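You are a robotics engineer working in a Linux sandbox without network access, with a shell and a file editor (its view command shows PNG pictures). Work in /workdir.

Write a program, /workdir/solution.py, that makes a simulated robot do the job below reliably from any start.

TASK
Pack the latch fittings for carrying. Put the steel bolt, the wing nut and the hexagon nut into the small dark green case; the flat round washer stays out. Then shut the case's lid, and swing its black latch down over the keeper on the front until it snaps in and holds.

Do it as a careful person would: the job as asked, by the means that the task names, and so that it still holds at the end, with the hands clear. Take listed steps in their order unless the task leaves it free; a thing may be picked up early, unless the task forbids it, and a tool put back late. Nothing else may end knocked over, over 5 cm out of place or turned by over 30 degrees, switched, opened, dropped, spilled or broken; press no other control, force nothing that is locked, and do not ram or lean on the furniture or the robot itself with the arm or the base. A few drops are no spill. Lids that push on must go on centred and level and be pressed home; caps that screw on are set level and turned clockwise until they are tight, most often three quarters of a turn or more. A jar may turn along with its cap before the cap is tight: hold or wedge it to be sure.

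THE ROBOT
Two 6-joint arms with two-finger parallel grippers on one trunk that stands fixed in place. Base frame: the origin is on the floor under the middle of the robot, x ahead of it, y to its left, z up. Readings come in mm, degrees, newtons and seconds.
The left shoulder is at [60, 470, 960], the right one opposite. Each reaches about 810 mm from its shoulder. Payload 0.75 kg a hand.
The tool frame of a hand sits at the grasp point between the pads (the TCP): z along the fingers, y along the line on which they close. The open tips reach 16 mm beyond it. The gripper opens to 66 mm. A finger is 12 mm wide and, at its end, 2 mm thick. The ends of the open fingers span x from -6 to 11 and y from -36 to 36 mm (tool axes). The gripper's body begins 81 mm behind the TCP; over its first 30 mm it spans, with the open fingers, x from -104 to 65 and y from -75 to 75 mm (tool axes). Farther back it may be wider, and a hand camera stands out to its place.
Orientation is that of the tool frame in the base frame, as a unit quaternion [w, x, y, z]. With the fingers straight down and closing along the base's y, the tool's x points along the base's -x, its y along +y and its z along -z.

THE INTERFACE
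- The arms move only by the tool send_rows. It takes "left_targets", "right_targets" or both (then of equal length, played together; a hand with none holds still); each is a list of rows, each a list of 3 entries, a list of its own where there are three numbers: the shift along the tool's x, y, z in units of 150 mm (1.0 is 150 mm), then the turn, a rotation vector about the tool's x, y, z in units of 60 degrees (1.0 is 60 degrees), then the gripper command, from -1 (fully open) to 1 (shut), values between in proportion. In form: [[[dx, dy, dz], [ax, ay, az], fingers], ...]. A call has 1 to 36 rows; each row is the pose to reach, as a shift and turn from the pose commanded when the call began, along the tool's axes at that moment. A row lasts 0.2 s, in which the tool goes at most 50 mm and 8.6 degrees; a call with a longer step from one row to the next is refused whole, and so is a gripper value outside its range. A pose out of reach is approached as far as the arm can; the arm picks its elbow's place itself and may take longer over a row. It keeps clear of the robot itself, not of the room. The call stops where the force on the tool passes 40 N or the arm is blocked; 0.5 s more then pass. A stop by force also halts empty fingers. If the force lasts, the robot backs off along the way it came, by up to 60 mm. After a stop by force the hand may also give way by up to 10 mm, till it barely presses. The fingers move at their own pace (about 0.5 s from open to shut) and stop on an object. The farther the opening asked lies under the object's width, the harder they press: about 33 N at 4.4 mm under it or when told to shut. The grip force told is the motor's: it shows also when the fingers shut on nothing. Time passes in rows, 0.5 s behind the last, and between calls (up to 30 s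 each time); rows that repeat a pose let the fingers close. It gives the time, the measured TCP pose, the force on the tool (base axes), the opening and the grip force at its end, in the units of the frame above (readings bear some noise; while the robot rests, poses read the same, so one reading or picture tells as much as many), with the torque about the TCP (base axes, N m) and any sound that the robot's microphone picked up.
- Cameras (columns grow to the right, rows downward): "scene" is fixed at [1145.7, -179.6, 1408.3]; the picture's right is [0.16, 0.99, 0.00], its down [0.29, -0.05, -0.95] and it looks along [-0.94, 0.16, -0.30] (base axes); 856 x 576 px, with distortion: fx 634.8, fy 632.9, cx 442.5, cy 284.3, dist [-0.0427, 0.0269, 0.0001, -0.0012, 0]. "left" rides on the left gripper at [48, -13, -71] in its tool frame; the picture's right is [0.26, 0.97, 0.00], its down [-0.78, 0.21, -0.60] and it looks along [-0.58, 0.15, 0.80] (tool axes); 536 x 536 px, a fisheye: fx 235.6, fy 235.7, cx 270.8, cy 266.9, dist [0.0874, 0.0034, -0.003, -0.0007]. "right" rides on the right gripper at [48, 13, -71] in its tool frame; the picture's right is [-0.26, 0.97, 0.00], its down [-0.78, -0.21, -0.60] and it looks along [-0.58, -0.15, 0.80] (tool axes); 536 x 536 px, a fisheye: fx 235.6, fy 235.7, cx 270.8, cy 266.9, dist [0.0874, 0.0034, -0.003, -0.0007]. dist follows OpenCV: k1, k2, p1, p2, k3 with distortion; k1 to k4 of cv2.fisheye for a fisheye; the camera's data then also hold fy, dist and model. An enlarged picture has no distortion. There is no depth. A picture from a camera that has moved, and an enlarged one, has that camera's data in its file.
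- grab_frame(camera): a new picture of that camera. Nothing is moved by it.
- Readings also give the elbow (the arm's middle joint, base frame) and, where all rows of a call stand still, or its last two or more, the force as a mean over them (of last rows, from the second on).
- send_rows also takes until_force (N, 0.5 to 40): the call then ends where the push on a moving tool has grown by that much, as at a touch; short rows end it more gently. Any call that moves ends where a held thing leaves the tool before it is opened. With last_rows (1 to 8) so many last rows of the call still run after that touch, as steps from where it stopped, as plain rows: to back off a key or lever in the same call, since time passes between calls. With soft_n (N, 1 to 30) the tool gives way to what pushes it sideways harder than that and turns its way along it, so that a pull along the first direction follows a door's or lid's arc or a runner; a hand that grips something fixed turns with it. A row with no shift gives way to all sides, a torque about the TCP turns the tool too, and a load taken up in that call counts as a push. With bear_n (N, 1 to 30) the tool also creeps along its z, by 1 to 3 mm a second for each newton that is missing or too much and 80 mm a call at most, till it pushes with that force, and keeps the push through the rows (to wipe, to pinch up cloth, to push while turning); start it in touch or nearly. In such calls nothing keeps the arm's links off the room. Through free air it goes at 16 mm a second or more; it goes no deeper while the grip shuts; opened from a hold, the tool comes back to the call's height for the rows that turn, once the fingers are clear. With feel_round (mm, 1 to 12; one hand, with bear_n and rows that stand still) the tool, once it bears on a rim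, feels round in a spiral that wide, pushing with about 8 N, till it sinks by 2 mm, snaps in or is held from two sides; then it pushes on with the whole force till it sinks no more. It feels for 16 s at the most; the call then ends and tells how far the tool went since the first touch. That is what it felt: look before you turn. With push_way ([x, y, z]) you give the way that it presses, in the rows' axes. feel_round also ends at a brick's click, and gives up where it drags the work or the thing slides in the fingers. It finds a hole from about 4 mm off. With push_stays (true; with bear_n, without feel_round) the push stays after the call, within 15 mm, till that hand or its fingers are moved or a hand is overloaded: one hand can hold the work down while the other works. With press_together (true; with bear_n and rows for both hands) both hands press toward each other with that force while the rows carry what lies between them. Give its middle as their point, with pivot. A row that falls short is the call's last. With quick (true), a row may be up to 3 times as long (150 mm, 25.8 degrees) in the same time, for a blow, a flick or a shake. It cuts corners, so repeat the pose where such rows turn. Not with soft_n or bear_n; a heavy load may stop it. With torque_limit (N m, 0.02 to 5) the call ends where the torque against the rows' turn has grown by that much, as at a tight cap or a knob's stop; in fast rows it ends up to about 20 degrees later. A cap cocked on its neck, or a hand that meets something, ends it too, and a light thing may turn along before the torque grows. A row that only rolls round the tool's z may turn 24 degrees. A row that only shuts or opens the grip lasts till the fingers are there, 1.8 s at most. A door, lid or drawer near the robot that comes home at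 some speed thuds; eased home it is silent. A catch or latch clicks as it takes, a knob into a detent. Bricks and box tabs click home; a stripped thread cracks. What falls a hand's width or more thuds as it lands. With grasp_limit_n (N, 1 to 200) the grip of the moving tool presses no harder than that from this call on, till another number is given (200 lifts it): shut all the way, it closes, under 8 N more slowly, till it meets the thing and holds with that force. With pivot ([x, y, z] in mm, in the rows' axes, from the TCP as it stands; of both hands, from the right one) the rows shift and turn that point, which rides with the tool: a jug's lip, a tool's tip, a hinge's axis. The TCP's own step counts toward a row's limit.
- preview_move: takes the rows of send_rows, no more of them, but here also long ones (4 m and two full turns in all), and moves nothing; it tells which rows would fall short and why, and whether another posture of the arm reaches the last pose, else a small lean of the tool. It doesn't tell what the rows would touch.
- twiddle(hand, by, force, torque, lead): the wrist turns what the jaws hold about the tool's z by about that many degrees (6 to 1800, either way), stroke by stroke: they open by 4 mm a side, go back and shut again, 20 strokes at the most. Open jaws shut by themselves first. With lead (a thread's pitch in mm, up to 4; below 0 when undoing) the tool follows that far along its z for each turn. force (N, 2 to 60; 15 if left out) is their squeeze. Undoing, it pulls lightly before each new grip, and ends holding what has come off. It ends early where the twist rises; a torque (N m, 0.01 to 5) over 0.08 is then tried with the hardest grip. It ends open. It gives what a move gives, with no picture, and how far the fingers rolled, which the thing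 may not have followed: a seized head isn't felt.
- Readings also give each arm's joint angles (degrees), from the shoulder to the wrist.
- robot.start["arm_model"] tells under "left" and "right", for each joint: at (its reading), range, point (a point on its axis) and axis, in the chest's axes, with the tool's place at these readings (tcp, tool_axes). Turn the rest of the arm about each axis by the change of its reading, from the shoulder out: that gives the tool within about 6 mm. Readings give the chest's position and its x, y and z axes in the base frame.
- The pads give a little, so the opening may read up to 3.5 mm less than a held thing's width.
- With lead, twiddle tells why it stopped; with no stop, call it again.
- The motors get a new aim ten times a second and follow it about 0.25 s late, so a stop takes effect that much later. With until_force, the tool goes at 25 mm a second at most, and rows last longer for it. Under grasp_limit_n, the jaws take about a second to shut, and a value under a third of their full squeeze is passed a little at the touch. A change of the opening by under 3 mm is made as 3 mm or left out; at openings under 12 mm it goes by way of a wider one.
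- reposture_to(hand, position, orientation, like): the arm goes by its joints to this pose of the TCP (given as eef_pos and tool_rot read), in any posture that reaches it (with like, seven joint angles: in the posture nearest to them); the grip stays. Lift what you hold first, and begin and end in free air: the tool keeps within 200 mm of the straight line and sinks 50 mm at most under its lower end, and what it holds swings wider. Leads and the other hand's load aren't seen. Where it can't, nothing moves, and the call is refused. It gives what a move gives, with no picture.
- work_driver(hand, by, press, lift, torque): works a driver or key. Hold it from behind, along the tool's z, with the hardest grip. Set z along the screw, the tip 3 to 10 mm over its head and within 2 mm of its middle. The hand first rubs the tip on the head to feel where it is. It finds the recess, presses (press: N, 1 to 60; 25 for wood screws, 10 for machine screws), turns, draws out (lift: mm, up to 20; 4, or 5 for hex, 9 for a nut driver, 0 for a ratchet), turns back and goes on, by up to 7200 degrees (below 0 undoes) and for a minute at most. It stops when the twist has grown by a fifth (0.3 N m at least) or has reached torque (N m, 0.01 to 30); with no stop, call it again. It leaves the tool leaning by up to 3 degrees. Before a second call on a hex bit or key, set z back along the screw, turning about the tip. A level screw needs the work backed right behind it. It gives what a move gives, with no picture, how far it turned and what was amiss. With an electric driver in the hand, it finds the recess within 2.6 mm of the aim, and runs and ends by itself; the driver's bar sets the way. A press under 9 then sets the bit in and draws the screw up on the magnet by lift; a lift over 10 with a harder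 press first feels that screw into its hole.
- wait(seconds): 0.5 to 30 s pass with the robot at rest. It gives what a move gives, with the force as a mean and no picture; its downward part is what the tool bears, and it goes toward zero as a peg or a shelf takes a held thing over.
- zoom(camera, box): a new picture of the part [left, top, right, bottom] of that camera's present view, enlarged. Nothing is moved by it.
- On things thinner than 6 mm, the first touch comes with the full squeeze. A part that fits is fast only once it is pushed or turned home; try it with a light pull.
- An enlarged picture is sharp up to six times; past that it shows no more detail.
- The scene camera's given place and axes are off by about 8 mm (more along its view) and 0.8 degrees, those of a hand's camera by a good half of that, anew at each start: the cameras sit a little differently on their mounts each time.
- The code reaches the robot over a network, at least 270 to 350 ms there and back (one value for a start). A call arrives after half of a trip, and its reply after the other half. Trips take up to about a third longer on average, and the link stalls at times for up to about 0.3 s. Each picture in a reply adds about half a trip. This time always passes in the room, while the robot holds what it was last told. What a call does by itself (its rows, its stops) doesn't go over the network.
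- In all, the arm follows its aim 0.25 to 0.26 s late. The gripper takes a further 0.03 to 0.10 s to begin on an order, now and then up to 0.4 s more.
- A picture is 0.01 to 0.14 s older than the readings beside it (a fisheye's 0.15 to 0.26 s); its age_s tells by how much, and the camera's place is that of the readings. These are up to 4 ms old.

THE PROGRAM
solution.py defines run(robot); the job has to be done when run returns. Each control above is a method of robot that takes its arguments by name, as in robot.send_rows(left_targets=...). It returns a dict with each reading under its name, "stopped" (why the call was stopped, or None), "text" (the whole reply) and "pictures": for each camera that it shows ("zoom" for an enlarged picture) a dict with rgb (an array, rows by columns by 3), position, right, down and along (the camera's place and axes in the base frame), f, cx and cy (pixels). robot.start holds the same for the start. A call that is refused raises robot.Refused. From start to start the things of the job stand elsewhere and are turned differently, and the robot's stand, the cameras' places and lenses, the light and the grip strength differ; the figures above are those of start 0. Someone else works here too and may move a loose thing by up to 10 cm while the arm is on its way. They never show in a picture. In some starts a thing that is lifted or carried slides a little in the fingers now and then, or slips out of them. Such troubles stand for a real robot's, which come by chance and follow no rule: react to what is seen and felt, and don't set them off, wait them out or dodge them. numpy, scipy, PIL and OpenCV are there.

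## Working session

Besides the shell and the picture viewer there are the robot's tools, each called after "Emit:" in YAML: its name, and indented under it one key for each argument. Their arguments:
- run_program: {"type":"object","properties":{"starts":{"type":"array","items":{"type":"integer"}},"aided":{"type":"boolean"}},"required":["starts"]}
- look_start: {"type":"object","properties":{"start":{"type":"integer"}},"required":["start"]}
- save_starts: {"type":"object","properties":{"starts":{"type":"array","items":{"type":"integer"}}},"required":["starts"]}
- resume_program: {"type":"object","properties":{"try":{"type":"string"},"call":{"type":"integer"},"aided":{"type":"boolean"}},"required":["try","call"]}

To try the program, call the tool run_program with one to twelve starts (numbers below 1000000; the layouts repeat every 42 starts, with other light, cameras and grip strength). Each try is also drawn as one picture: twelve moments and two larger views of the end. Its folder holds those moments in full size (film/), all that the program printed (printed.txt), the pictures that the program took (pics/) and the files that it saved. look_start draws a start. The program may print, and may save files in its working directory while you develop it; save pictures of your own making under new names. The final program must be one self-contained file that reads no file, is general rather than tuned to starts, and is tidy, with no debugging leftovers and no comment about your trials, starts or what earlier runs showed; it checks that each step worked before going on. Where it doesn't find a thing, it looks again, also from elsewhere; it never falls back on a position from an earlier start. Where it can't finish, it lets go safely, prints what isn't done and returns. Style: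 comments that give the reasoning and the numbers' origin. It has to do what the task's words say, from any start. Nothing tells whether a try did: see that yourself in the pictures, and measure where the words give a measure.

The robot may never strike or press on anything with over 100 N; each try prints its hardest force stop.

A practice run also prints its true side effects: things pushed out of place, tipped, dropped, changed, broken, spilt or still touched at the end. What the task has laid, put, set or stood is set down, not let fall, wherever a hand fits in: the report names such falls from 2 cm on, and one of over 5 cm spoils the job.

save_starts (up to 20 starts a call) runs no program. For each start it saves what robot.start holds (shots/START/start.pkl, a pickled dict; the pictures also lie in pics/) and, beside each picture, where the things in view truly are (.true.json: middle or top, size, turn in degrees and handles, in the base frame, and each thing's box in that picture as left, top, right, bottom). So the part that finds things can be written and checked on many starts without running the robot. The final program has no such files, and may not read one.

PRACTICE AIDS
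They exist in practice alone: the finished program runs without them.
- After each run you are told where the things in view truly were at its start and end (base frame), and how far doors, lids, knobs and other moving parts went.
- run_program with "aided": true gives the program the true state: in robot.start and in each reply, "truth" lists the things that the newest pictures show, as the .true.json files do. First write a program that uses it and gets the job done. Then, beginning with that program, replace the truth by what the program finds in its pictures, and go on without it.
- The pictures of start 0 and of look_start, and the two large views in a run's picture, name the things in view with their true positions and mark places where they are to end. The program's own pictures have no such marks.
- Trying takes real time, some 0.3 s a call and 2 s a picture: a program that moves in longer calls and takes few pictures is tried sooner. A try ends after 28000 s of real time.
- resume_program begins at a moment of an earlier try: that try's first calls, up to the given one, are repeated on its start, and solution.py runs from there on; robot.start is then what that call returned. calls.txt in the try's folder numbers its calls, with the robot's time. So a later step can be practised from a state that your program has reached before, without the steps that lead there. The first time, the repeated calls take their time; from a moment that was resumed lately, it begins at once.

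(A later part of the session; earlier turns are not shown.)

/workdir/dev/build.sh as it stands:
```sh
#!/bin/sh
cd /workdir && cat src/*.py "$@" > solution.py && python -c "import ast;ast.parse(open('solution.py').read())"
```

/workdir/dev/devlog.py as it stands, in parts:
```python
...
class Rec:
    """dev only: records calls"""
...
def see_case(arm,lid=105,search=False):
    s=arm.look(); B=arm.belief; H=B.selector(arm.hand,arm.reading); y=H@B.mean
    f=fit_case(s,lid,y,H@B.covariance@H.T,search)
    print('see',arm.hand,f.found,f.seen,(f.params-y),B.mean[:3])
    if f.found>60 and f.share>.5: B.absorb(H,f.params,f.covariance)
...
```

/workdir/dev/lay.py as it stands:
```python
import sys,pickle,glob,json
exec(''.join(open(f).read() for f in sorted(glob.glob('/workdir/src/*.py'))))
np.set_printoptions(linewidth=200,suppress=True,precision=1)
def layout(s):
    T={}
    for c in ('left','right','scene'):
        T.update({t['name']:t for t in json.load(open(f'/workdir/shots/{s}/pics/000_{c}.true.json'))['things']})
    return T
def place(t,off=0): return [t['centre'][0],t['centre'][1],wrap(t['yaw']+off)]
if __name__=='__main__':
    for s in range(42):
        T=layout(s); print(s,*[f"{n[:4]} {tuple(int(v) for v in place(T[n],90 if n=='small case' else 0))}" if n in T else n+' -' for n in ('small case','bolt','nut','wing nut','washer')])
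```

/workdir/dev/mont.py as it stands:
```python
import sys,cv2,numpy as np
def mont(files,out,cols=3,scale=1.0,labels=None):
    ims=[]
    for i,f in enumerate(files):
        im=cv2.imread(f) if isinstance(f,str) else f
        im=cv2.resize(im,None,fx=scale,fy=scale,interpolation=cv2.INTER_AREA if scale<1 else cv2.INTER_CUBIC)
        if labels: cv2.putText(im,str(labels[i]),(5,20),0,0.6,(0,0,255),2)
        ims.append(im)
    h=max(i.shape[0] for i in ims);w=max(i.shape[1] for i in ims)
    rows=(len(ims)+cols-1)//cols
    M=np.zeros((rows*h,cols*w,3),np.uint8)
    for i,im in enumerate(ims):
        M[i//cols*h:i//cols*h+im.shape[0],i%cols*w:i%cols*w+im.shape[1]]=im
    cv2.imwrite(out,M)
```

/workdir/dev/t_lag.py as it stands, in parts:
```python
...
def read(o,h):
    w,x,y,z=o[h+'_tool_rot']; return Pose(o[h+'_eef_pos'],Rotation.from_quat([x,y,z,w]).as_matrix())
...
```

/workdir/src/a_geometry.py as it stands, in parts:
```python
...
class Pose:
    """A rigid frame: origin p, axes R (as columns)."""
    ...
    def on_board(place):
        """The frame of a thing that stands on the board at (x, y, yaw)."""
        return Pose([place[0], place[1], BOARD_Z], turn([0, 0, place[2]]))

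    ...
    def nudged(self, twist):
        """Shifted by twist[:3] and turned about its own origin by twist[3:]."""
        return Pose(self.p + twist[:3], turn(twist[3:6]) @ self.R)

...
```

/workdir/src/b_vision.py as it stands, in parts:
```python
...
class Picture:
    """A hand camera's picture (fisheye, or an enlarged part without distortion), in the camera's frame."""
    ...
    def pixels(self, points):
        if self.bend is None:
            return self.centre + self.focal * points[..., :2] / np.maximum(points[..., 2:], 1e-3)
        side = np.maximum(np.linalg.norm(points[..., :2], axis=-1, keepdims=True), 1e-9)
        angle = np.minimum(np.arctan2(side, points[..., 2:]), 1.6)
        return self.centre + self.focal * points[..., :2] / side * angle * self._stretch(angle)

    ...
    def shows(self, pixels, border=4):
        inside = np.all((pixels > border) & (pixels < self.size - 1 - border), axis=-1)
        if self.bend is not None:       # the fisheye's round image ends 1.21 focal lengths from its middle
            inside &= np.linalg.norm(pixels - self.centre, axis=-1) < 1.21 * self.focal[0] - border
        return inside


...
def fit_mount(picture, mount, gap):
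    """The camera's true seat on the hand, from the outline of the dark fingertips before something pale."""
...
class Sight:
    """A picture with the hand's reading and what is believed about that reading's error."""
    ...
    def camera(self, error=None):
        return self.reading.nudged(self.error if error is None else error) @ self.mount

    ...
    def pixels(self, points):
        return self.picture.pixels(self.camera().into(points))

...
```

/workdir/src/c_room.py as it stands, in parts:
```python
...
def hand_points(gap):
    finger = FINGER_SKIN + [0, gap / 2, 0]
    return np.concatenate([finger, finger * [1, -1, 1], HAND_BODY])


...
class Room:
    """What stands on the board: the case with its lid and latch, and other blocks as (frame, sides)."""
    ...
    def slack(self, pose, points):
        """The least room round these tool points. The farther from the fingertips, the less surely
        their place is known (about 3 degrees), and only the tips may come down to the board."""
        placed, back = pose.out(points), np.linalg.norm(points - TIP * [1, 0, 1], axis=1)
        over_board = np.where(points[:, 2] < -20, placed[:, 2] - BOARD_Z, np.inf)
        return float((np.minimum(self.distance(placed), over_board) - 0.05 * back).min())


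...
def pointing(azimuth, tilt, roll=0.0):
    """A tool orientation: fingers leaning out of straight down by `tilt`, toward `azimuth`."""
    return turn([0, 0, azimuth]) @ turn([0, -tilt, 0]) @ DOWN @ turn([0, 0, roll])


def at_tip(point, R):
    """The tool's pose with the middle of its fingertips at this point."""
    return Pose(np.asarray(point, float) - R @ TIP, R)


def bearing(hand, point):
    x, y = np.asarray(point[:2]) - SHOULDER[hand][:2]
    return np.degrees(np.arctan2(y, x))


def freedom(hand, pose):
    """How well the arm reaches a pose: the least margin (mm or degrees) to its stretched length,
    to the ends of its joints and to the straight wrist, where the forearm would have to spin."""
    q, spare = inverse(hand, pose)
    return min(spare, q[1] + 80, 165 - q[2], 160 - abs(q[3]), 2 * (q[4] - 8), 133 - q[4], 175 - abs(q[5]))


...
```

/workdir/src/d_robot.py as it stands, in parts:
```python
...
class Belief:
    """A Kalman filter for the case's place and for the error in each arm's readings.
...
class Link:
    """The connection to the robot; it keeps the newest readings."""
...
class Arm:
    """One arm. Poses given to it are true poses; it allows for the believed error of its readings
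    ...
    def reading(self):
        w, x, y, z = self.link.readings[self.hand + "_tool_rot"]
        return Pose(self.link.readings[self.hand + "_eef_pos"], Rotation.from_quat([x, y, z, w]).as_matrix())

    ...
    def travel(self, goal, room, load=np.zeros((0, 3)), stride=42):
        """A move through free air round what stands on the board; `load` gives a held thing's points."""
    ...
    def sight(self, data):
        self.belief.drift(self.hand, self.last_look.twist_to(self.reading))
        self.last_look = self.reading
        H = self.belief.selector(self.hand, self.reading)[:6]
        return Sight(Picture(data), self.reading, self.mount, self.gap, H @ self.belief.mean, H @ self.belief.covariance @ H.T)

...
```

View /tmp/m.png

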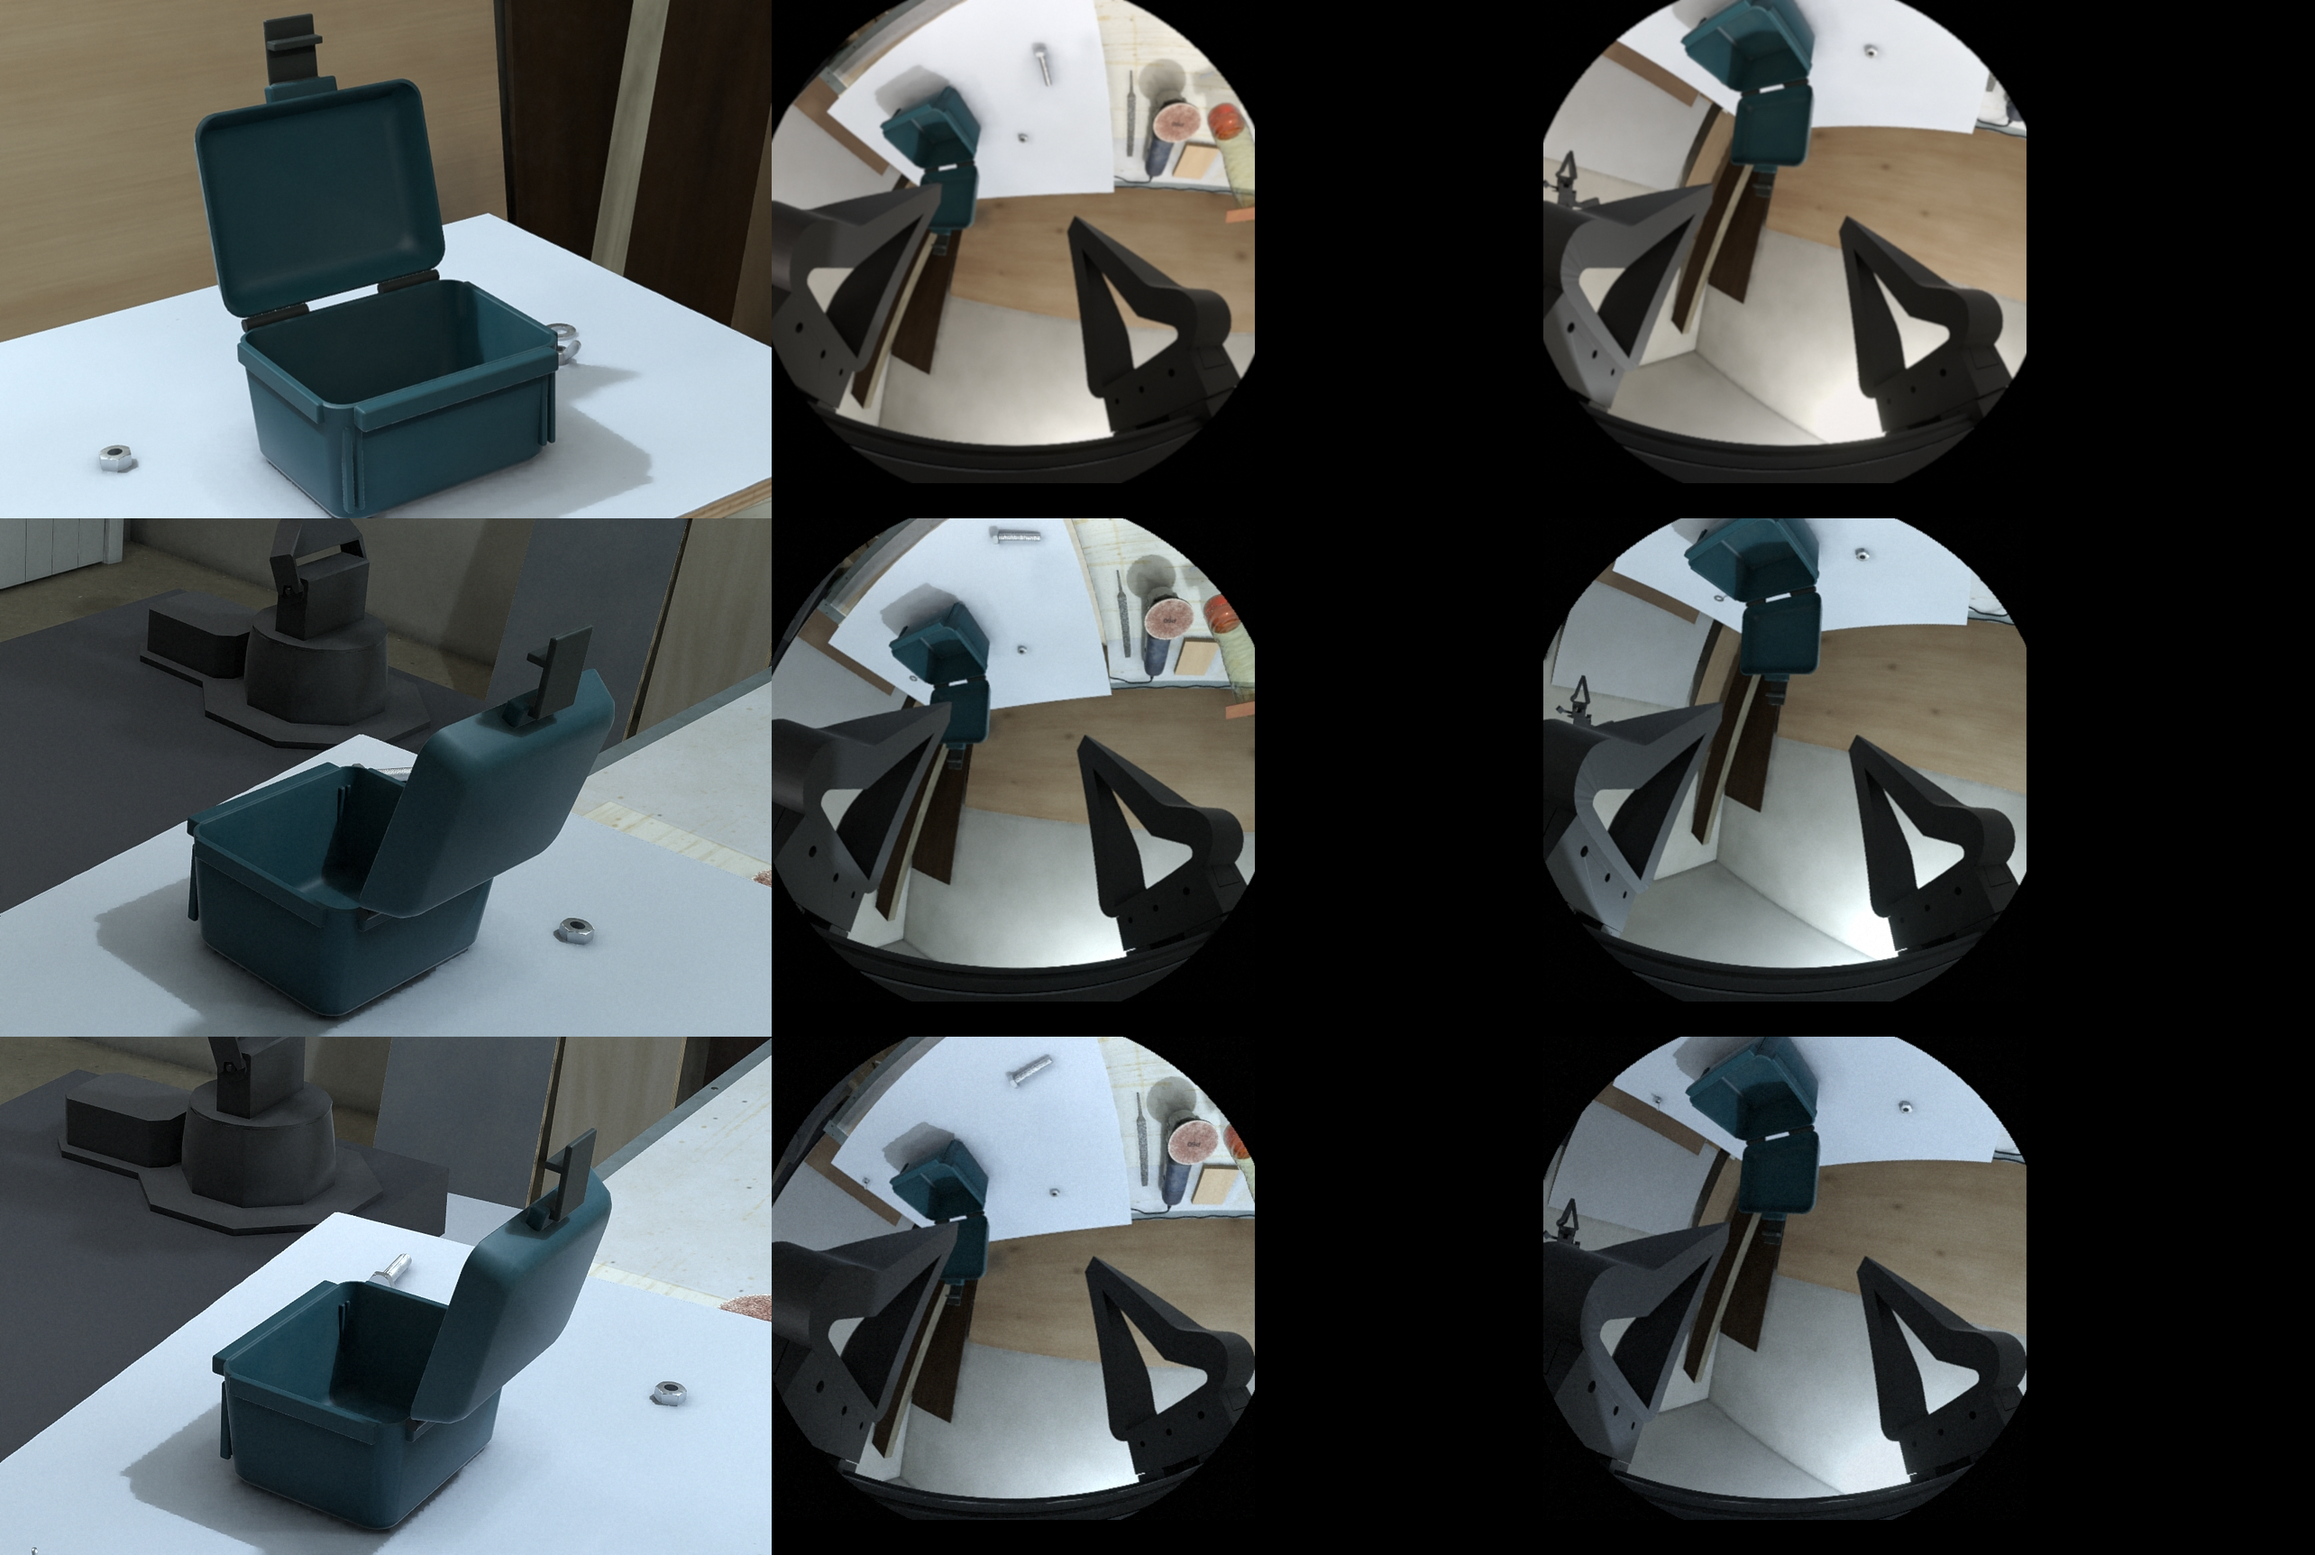

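```bash
cd /workdir && cat > dev/exp13.py <<'E'
def run(robot):
    robot=Rec(robot); link=Link(robot); B=Belief(); data=[]
    known={}
    def note(): known.update({t['name']:t for t in robot.truth})
    note()
    c=known['small case']['centre']
    def keep(A,kind,pic,name=None):
        s=A.sight(pic); note(); data.append(dict(kind=kind,hand=A.hand,pic=pic,reading=(s.reading.p,s.reading.R),mount=(s.mount.p,s.mount.R),gap=A.gap,error=s.error,cov=s.covariance,case=B.mean[:3].copy(),name=name,truth=dict(known))); return s
    def look(A,kind): return keep(A,kind,robot.grab_frame(camera=A.hand)['pictures'][A.hand])
    def zoom(A,s,n,kind):
        p=np.array(known[n]['centre']); u=s.pixels(p); h=max(45,45*236/np.linalg.norm(p-s.camera().p))
        if not s.picture.shows(u,10): return
        try: keep(A,kind,robot.zoom(camera=A.hand,box=[int(u[0]-h),int(u[1]-h),int(u[0]+h),int(u[1]+h)])['pictures']['zoom'],n)
        except robot.Refused as e: print('refused',u,h,e)
    for hand in ('right','left'):
        A=Arm(link,B,hand); sg=A.side; room=Room(Pose.on_board([c[0],c[1],0]),105,80)
        p=[min(c[0]-130,330),sg*max(sg*c[1]+170,120),1050]; A.travel(Pose(p,pointing(bearing(hand,p),10)),room)
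        s=A.look(); f=fit_mount(s.picture,A.mount,A.gap); A.mount=A.mount.nudged(f.params)
        p=[320,sg*260,1200]; A.travel(at_tip(p,pointing(bearing(hand,p),24)),room); see_case(A,search=True)
        s=look(A,'survey'); mine=[n for n in ('bolt','nut','wing nut','washer') if n in known and sg*(known[n]['centre'][1]-c[1])>0]
        for n in mine: zoom(A,s,n,'far')
        for n in mine:
            p=np.array(known[n]['centre']); room=Room(B.case,105,80); rng=np.random.default_rng(int(abs(p[0]*7+p[1])))
            roll=rng.uniform(-70,70)
            for t in (5,15,25,35,45):
                R=pointing(bearing(hand,p),t,roll); G=at_tip(p-50*R[:,2],R)
                if freedom(hand,at_tip(p,R))>30 and freedom(hand,G)>20: break
            if room.slack(G,hand_points(66))<8 or freedom(hand,G)<10: continue
            A.travel(G,room); s=look(A,'near look'); zoom(A,s,n,'near')
        A.travel(A.home,room)
    pickle.dump(data,open('data.pkl','wb'))
E
dev/build.sh dev/devlog.py dev/exp13.py
```

```text
(no output)
```

Emit:
run_program:
  starts: [3,8,10,13,22,25,32,33]
  aided: true

```text
start 3: the program ran to its end; ended at 46 s after 28 calls; force stops 0; side effects: none; picture: runs/021_start3/film.png
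truly, at the start (base frame, mm): bolt middle [421.0, 170.0, 930.0], turned 46.0 degrees; small case middle [472.0, -43.0, 958.0], turned -91.0 degrees; wing nut middle [524.0, -256.0, 931.0], turned 85.0 degrees; nut middle [603.0, 152.0, 925.0], turned 17.0 degrees; small case lid middle [575.0, -45.0, 1054.0], turned to 105.0 degrees (shut 0.0, open 105.0); small case latch middle [593.0, -45.0, 1139.0], turned to 80.0 degrees (shut 0.0, open 80.0); glue spreader middle [575.0, 555.0, 1021.0], turned -65.0 degrees; used sanding disc middle [535.0, 405.0, 851.0], turned -90.0 degrees; grinder pad middle [535.0, 405.0, 844.0], turned to 0.0 degrees (shut 0.0, open 360.0); cut-off glue bottle middle [575.0, 555.0, 885.0], turned -90.0 degrees; washer middle [500.0, -210.0, 922.0], turned -90.0 degrees; laminate chip middle [390.0, -365.0, 751.0], turned -30.0 degrees; laminate chip middle [475.0, 485.0, 751.0], turned -65.0 degrees
truly, at the end (base frame, mm): bolt middle [421.0, 170.0, 930.0], turned 46.0 degrees; small case middle [472.0, -43.0, 958.0], turned -91.0 degrees; wing nut middle [524.0, -256.0, 931.0], turned 85.0 degrees; nut middle [603.0, 152.0, 925.0], turned 17.0 degrees; small case lid middle [575.0, -45.0, 1054.0], turned to 105.0 degrees (shut 0.0, open 105.0); small case latch middle [593.0, -45.0, 1139.0], turned to 80.0 degrees (shut 0.0, open 80.0); washer middle [500.0, -210.0, 922.0], turned -90.0 degrees; laminate chip middle [390.0, -365.0, 751.0], turned -30.0 degrees
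truly, parts that move: small case lid turns from 0 (shut) to 105 (open) degrees: 105 at the start, 105 to 105 on the way, 105 at the end; small case latch turns from 0 (shut) to 80 (open) degrees: 80 at the start, 80 to 80 on the way, 80 at the end; grinder pad turns from 0 (shut) to 360 (open) degrees: 0 at the start, 0 to 0 on the way, 0 at the end
see right 312 362 [ -0.8  -3.7   2.7  -1.3  -0.1   0.4  19.6 -35.8  -0.1] [450.   0.   0.]
see left 243 274 [ 6.5 11.8 -9.5  4.5 -0.1  1.4 -0.1 -4.2 -0.5] [469.6 -35.8  -0.1]

start 8: the program ran to its end; ended at 50 s after 28 calls; force stops 0; side effects: none; picture: runs/021_start8/film.png
truly, at the start (base frame, mm): bolt middle [398.0, 199.0, 930.0], turned 74.0 degrees; small case middle [488.0, 61.0, 958.0], turned -91.0 degrees; wing nut middle [325.0, -173.0, 931.0], turned 168.0 degrees; nut middle [394.0, 144.0, 925.0], turned 71.0 degrees; small case lid middle [591.0, 59.0, 1054.0], turned to 105.0 degrees (shut 0.0, open 105.0); small case latch middle [609.0, 58.0, 1139.0], turned to 80.0 degrees (shut 0.0, open 80.0); glue spreader middle [575.0, 655.0, 1021.0], turned -65.0 degrees; used sanding disc middle [535.0, 505.0, 851.0], turned -90.0 degrees; grinder pad middle [535.0, 505.0, 844.0], turned to 0.0 degrees (shut 0.0, open 360.0); cut-off glue bottle middle [575.0, 655.0, 885.0], turned -90.0 degrees
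truly, at the end (base frame, mm): bolt middle [398.0, 199.0, 930.0], turned 74.0 degrees; small case middle [491.0, 57.0, 958.0], turned -89.0 degrees; wing nut middle [325.0, -173.0, 931.0], turned 168.0 degrees; nut middle [394.0, 144.0, 925.0], turned 71.0 degrees; small case lid middle [594.0, 58.0, 1054.0], turned to 105.0 degrees (shut 0.0, open 105.0); small case latch middle [612.0, 58.0, 1139.0], turned to 80.0 degrees (shut 0.0, open 80.0); glue spreader middle [575.0, 655.0, 1021.0], turned -65.0 degrees; cut-off glue bottle middle [575.0, 655.0, 885.0], turned -90.0 degrees
truly, parts that move: small case lid turns from 0 (shut) to 105 (open) degrees: 105 at the start, 105 to 105 on the way, 105 at the end; small case latch turns from 0 (shut) to 80 (open) degrees: 80 at the start, 80 to 80 on the way, 80 at the end; grinder pad turns from 0 (shut) to 360 (open) degrees: 0 at the start, 0 to 0 on the way, 0 at the end
see right 250 285 [ 3.  -6.3  3.  -2.4 -1.8  1.  49.5 57.4 -2.8] [450.   0.   0.]
see left 347 411 [-7.2  0.4  9.6 -3.6  1.8  2.2 -3.1 -6.3  0.4] [499.5  57.4  -2.8]

start 10: the program ran to its end; ended at 47 s after 25 calls; force stops 0; side effects: none; picture: runs/021_start10/film.png
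truly, at the start (base frame, mm): bolt middle [321.0, 223.0, 930.0], turned -148.0 degrees; small case middle [351.0, -39.0, 958.0], turned -95.0 degrees; wing nut middle [475.0, -132.0, 931.0], turned 150.0 degrees; nut middle [609.0, 142.0, 925.0], turned -26.0 degrees; small case lid middle [454.0, -47.0, 1054.0], turned to 105.0 degrees (shut 0.0, open 105.0); small case latch middle [472.0, -49.0, 1139.0], turned to 80.0 degrees (shut 0.0, open 80.0); glue spreader middle [575.0, 555.0, 1021.0], turned -65.0 degrees; used sanding disc middle [535.0, 405.0, 851.0], turned -90.0 degrees; grinder pad middle [535.0, 405.0, 844.0], turned to 0.0 degrees (shut 0.0, open 360.0); cut-off glue bottle middle [575.0, 555.0, 885.0], turned -90.0 degrees; washer middle [500.0, -210.0, 922.0], turned -90.0 degrees; laminate chip middle [390.0, -365.0, 751.0], turned -30.0 degrees; laminate chip middle [475.0, 485.0, 751.0], turned -65.0 degrees
truly, at the end (base frame, mm): bolt middle [321.0, 223.0, 930.0], turned -148.0 degrees; small case middle [351.0, -39.0, 958.0], turned -95.0 degrees; wing nut middle [475.0, -132.0, 931.0], turned 150.0 degrees; nut middle [609.0, 142.0, 925.0], turned -26.0 degrees; small case lid middle [454.0, -47.0, 1054.0], turned to 105.0 degrees (shut 0.0, open 105.0); small case latch middle [472.0, -49.0, 1139.0], turned to 80.0 degrees (shut 0.0, open 80.0); glue spreader middle [575.0, 555.0, 1021.0], turned -65.0 degrees; used sanding disc middle [535.0, 405.0, 851.0], turned -90.0 degrees; grinder pad middle [535.0, 405.0, 844.0], turned to 0.0 degrees (shut 0.0, open 360.0); cut-off glue bottle middle [575.0, 555.0, 885.0], turned -90.0 degrees; washer middle [500.0, -210.0, 922.0], turned -90.0 degrees; laminate chip middle [390.0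, -365.0, 751.0], turned -30.0 degrees
truly, parts that move: small case lid turns from 0 (shut) to 105 (open) degrees: 105 at the start, 105 to 105 on the way, 105 at the end; small case latch turns from 0 (shut) to 80 (open) degrees: 80 at the start, 80 to 80 on the way, 80 at the end; grinder pad turns from 0 (shut) to 360 (open) degrees: 0 at the start, 0 to 0 on the way, 0 at the end
see right 253 316 [  -1.6    4.     4.3    2.3    0.1   -0.6 -102.5  -27.4   -1.5] [450.   0.   0.]
see left 160 168 [ 4.1 11.7  1.1  2.   0.1  3.9  7.  -6.3 -2. ] [347.5 -27.4  -1.5]

start 13: the program crashed; ended at 30 s after 17 calls; force stops 0; side effects: none; picture: runs/021_start13/film.png
truly, at the start (base frame, mm): bolt middle [256.0, 72.0, 930.0], turned 147.0 degrees; small case middle [475.0, -212.0, 958.0], turned -92.0 degrees; wing nut middle [242.0, -279.0, 931.0], turned 27.0 degrees; nut middle [352.0, 60.0, 925.0], turned -42.0 degrees; small case lid middle [578.0, -216.0, 1054.0], turned to 105.0 degrees (shut 0.0, open 105.0); small case latch middle [596.0, -217.0, 1139.0], turned to 80.0 degrees (shut 0.0, open 80.0); glue spreader middle [525.0, 405.0, 1021.0], turned -65.0 degrees; washer middle [450.0, -360.0, 922.0], turned -90.0 degrees; cut-off glue bottle middle [525.0, 405.0, 885.0], turned -90.0 degrees; laminate chip middle [340.0, -515.0, 751.0], turned -30.0 degrees; used sanding disc middle [485.0, 255.0, 851.0], turned -90.0 degrees; grinder pad middle [485.0, 255.0, 844.0], turned to 0.0 degrees (shut 0.0, open 360.0); laminate chip middle [440.0, 425.0, 751.0], turned 30.0 degrees; laminate chip middle [425.0, 335.0, 751.0], turned -65.0 degrees; staple gun lever middle [523.0, 742.0, 878.0], turned to -0.0 degrees (shut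 0.0, open 24.0)
truly, at the end (base frame, mm): bolt middle [256.0, 72.0, 930.0], turned 147.0 degrees; small case middle [475.0, -212.0, 958.0], turned -92.0 degrees; wing nut middle [242.0, -279.0, 931.0], turned 27.0 degrees; nut middle [352.0, 60.0, 925.0], turned -42.0 degrees; small case lid middle [578.0, -216.0, 1054.0], turned to 105.0 degrees (shut 0.0, open 105.0); small case latch middle [596.0, -217.0, 1139.0], turned to 80.0 degrees (shut 0.0, open 80.0); washer middle [450.0, -360.0, 922.0], turned -90.0 degrees; glue spreader middle [525.0, 405.0, 1021.0], turned -65.0 degrees; used sanding disc middle [485.0, 255.0, 851.0], turned -90.0 degrees; laminate chip middle [340.0, -515.0, 751.0], turned -30.0 degrees; grinder pad middle [485.0, 255.0, 844.0], turned to 0.0 degrees (shut 0.0, open 360.0); cut-off glue bottle middle [525.0, 405.0, 885.0], turned -90.0 degrees
truly, parts that move: small case lid turns from 0 (shut) to 105 (open) degrees: 105 at the start, 105 to 105 on the way, 105 at the end; small case latch turns from 0 (shut) to 80 (open) degrees: 80 at the start, 80 to 80 on the way, 80 at the end; grinder pad turns from 0 (shut) to 360 (open) degrees: 0 at the start, 0 to 0 on the way, 0 at the end; staple gun lever turns from 0 (shut) to 24 (open) degrees: -0 at the start, -0 to -0 on the way, -0 at the end
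see right 321 369 [  -1.7   -2.6    9.1   -0.1   -0.7    0.3   30.5 -210.    -2.6] [450.   0.   0.]
Traceback (most recent call last):
  File "solution.py", line 817, in run
    p=[320,sg*260,1200]; A.travel(at_tip(p,pointing(bearing(hand,p),24)),room); see_case(A,search=True)
                                                                                ~~~~~~~~^^^^^^^^^^^^^^^
  File "solution.py", line 788, in see_case
    print('see',arm.hand,f.found,f.seen,(f.params-y),B.mean[:3])
                         ^^^^^^^
AttributeError: 'NoneType' object has no attribute 'found'

start 22: the program ran to its end; ended at 37 s after 22 calls; force stops 0; side effects: none; picture: runs/021_start22/film.png
truly, at the start (base frame, mm): bolt middle [541.0, 174.0, 930.0], turned 42.0 degrees; small case middle [456.0, -83.0, 958.0], turned -94.0 degrees; wing nut middle [639.0, -202.0, 931.0], turned 122.0 degrees; nut middle [675.0, 222.0, 925.0], turned -177.0 degrees; small case lid middle [559.0, -91.0, 1054.0], turned to 105.0 degrees (shut 0.0, open 105.0); small case latch middle [577.0, -92.0, 1139.0], turned to 80.0 degrees (shut 0.0, open 80.0); glue spreader middle [675.0, 555.0, 1021.0], turned -65.0 degrees
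truly, at the end (base frame, mm): bolt middle [541.0, 174.0, 930.0], turned 42.0 degrees; small case middle [456.0, -83.0, 958.0], turned -94.0 degrees; wing nut middle [639.0, -202.0, 931.0], turned 122.0 degrees; nut middle [675.0, 222.0, 925.0], turned -177.0 degrees; small case lid middle [559.0, -91.0, 1054.0], turned to 105.0 degrees (shut 0.0, open 105.0); small case latch middle [577.0, -92.0, 1139.0], turned to 80.0 degrees (shut 0.0, open 80.0); glue spreader middle [675.0, 555.0, 1021.0], turned -65.0 degrees
truly, parts that move: small case lid turns from 0 (shut) to 105 (open) degrees: 105 at the start, 105 to 105 on the way, 105 at the end; small case latch turns from 0 (shut) to 80 (open) degrees: 80 at the start, 80 to 80 on the way, 80 at the end; grinder pad turns from 0 (shut) to 360 (open) degrees: 0 at the start, 0 to 0 on the way, 0 at the end
see right 325 388 [ -2.2  -2.9   2.4  -1.    0.6   0.2  -3.3 -70.8  -1.3] [450.   0.   0.]
see left 242 264 [-6.9  3.2  5.2 -0.4  1.5  0.4  7.1 -7.5 -1.5] [446.7 -70.8  -1.3]

start 25: the program ran to its end; ended at 47 s after 25 calls; force stops 0; side effects: none; picture: runs/021_start25/film.png
truly, at the start (base frame, mm): bolt middle [292.0, 135.0, 930.0], turned -6.0 degrees; small case middle [379.0, -4.0, 958.0], turned -82.0 degrees; wing nut middle [351.0, -123.0, 931.0], turned -36.0 degrees; nut middle [366.0, 163.0, 925.0], turned 111.0 degrees; small case lid middle [481.0, 10.0, 1054.0], turned to 105.0 degrees (shut 0.0, open 105.0); small case latch middle [499.0, 13.0, 1139.0], turned to 80.0 degrees (shut 0.0, open 80.0); glue spreader middle [575.0, 555.0, 1021.0], turned -65.0 degrees; used sanding disc middle [535.0, 405.0, 851.0], turned -90.0 degrees; grinder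 pad middle [535.0, 405.0, 844.0], turned to 0.0 degrees (shut 0.0, open 360.0); cut-off glue bottle middle [575.0, 555.0, 885.0], turned -90.0 degrees; washer middle [500.0, -210.0, 922.0], turned -90.0 degrees; laminate chip middle [390.0, -365.0, 751.0], turned -30.0 degrees; laminate chip middle [475.0, 485.0, 751.0], turned -65.0 degrees
truly, at the end (base frame, mm): bolt middle [292.0, 135.0, 930.0], turned -6.0 degrees; small case middle [379.0, -4.0, 958.0], turned -82.0 degrees; wing nut middle [351.0, -123.0, 931.0], turned -36.0 degrees; nut middle [366.0, 163.0, 925.0], turned 111.0 degrees; small case lid middle [481.0, 10.0, 1054.0], turned to 105.0 degrees (shut 0.0, open 105.0); small case latch middle [499.0, 13.0, 1139.0], turned to 80.0 degrees (shut 0.0, open 80.0); used sanding disc middle [535.0, 405.0, 851.0], turned -90.0 degrees; grinder pad middle [535.0, 405.0, 844.0], turned to 0.0 degrees (shut 0.0, open 360.0); cut-off glue bottle middle [575.0, 555.0, 885.0], turned -90.0 degrees; washer middle [500.0, -210.0, 922.0], turned -90.0 degrees; laminate chip middle [390.0, -365.0, 751.0], turned -30.0 degrees; laminate chip middle [475.0, 485.0, 751.0], turned -65.0 degrees
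truly, parts that move: small case lid turns from 0 (shut) to 105 (open) degrees: 105 at the start, 105 to 105 on the way, 105 at the end; small case latch turns from 0 (shut) to 80 (open) degrees: 80 at the start, 80 to 80 on the way, 80 at the end; grinder pad turns from 0 (shut) to 360 (open) degrees: 0 at the start, 0 to 0 on the way, 0 at the end
see right 195 242 [ -3.2  -1.3   6.9   0.3   0.4  -0.3 -70.1   2.4   5.3] [450.   0.   0.]
see left 259 281 [-4.7  4.5  5.3  1.2 -0.9 -3.3 -2.6 -1.9  0.8] [379.9   2.4   5.3]

start 32: the program ran to its end; ended at 41 s after 25 calls; force stops 0; side effects: none; picture: runs/021_start32/film.png
truly, at the start (base frame, mm): bolt middle [466.0, 311.0, 930.0], turned 174.0 degrees; small case middle [429.0, 144.0, 958.0], turned -90.0 degrees; wing nut middle [350.0, -129.0, 931.0], turned -157.0 degrees; nut middle [545.0, 152.0, 925.0], turned -140.0 degrees; small case lid middle [532.0, 145.0, 1054.0], turned to 105.0 degrees (shut 0.0, open 105.0); small case latch middle [550.0, 145.0, 1139.0], turned to 80.0 degrees (shut 0.0, open 80.0); glue spreader middle [625.0, 655.0, 1021.0], turned -65.0 degrees; used sanding disc middle [585.0, 505.0, 851.0], turned -90.0 degrees; grinder pad middle [585.0, 505.0, 844.0], turned to 0.0 degrees (shut 0.0, open 360.0)
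truly, at the end (base frame, mm): bolt middle [466.0, 311.0, 930.0], turned 174.0 degrees; small case middle [429.0, 144.0, 958.0], turned -90.0 degrees; wing nut middle [350.0, -129.0, 931.0], turned -157.0 degrees; nut middle [545.0, 152.0, 925.0], turned -140.0 degrees; small case lid middle [532.0, 145.0, 1054.0], turned to 105.0 degrees (shut 0.0, open 105.0); small case latch middle [550.0, 145.0, 1139.0], turned to 80.0 degrees (shut 0.0, open 80.0); glue spreader middle [625.0, 655.0, 1021.0], turned -65.0 degrees; used sanding disc middle [585.0, 505.0, 851.0], turned -90.0 degrees; grinder pad middle [585.0, 505.0, 844.0], turned to 0.0 degrees (shut 0.0, open 360.0)
truly, parts that move: small case lid turns from 0 (shut) to 105 (open) degrees: 105 at the start, 105 to 105 on the way, 105 at the end; small case latch turns from 0 (shut) to 80 (open) degrees: 80 at the start, 80 to 80 on the way, 80 at the end; grinder pad turns from 0 (shut) to 360 (open) degrees: 0 at the start, 0 to 0 on the way, 0 at the end
see right 145 158 [ -6.    4.2   7.4   2.9   1.6  -1.1  -9.4 150.    0.2] [450.   0.   0.]
see left 318 414 [-2.1  7.3 10.7  0.8  0.9  2.6  2.7 -1.1 -0.9] [440.6 150.    0.2]

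start 33: the program ran to its end; ended at 51 s after 28 calls; force stops 0; side effects: none; picture: runs/021_start33/film.png
truly, at the start (base frame, mm): bolt middle [407.0, 265.0, 930.0], turned -115.0 degrees; small case middle [486.0, 29.0, 958.0], turned -88.0 degrees; wing nut middle [358.0, 23.0, 931.0], turned 12.0 degrees; nut middle [580.0, 217.0, 925.0], turned -179.0 degrees; small case lid middle [589.0, 33.0, 1054.0], turned to 105.0 degrees (shut 0.0, open 105.0); small case latch middle [607.0, 33.0, 1139.0], turned to 80.0 degrees (shut 0.0, open 80.0); glue spreader middle [575.0, 655.0, 1021.0], turned -65.0 degrees; used sanding disc middle [535.0, 505.0, 851.0], turned -90.0 degrees; grinder pad middle [535.0, 505.0, 844.0], turned to 0.0 degrees (shut 0.0, open 360.0); cut-off glue bottle middle [575.0, 655.0, 885.0], turned -90.0 degrees
truly, at the end (base frame, mm): small case middle [486.0, 29.0, 958.0], turned -88.0 degrees; wing nut middle [358.0, 23.0, 931.0], turned 12.0 degrees; nut middle [580.0, 217.0, 925.0], turned -179.0 degrees; small case lid middle [589.0, 33.0, 1054.0], turned to 105.0 degrees (shut 0.0, open 105.0); small case latch middle [607.0, 33.0, 1139.0], turned to 80.0 degrees (shut 0.0, open 80.0); glue spreader middle [575.0, 655.0, 1021.0], turned -65.0 degrees; cut-off glue bottle middle [575.0, 655.0, 885.0], turned -90.0 degrees
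truly, parts that move: small case lid turns from 0 (shut) to 105 (open) degrees: 105 at the start, 105 to 105 on the way, 105 at the end; small case latch turns from 0 (shut) to 80 (open) degrees: 80 at the start, 80 to 80 on the way, 80 at the end; grinder pad turns from 0 (shut) to 360 (open) degrees: 0 at the start, 0 to 0 on the way, 0 at the end
see right 307 336 [ 0.2 -4.   4.1 -1.2 -0.7  0.5 46.9 24.3  0.9] [450.   0.   0.]
see left 328 368 [-6.4 -2.3  8.3 -2.9  1.1  0.1 -9.3  2.1  1.5] [496.9  24.3   0.9]
```

```bash
cd /workdir && cat > dev/ds.py <<'E'
exec(open('/workdir/dev/lay.py').read().split("if __name__")[0])
sys.path.insert(0,'/workdir/dev')
from mont import mont
def load(pattern='/workdir/runs/021_*/data.pkl'):
    out=[]
    for f in sorted(glob.glob(pattern)):
        for d in pickle.load(open(f,'rb')):
            d['run']=f.split('/')[-2]; out.append(d)
    return out
def sight_of(d): return Sight(Picture(d['pic']),Pose(*d['reading']),Pose(*d['mount']),d['gap'],d['error'],d['cov'])
def bgr(d): return np.ascontiguousarray(np.asarray(d['pic']['rgb'],np.uint8)[:,:,::-1])
E
python - <<'E'
exec(open('/workdir/dev/ds.py').read())
D=load()
S=[d for d in D if d['kind']=='survey']; mont([bgr(d) for d in S[:8]],'/tmp/m.png',4,0.75,[d['run'][4:]+d['hand'] for d in S[:8]])
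for k in ('far','near'):
    Z=sorted([d for d in D if d['kind']==k],key=lambda d:d['name']); print(k,len(Z)); mont([bgr(d) for d in Z],f'/tmp/{k}.png',7,0.42,[d['run'][9:] for d in Z])
E
```

```text
far 28
near 23
```

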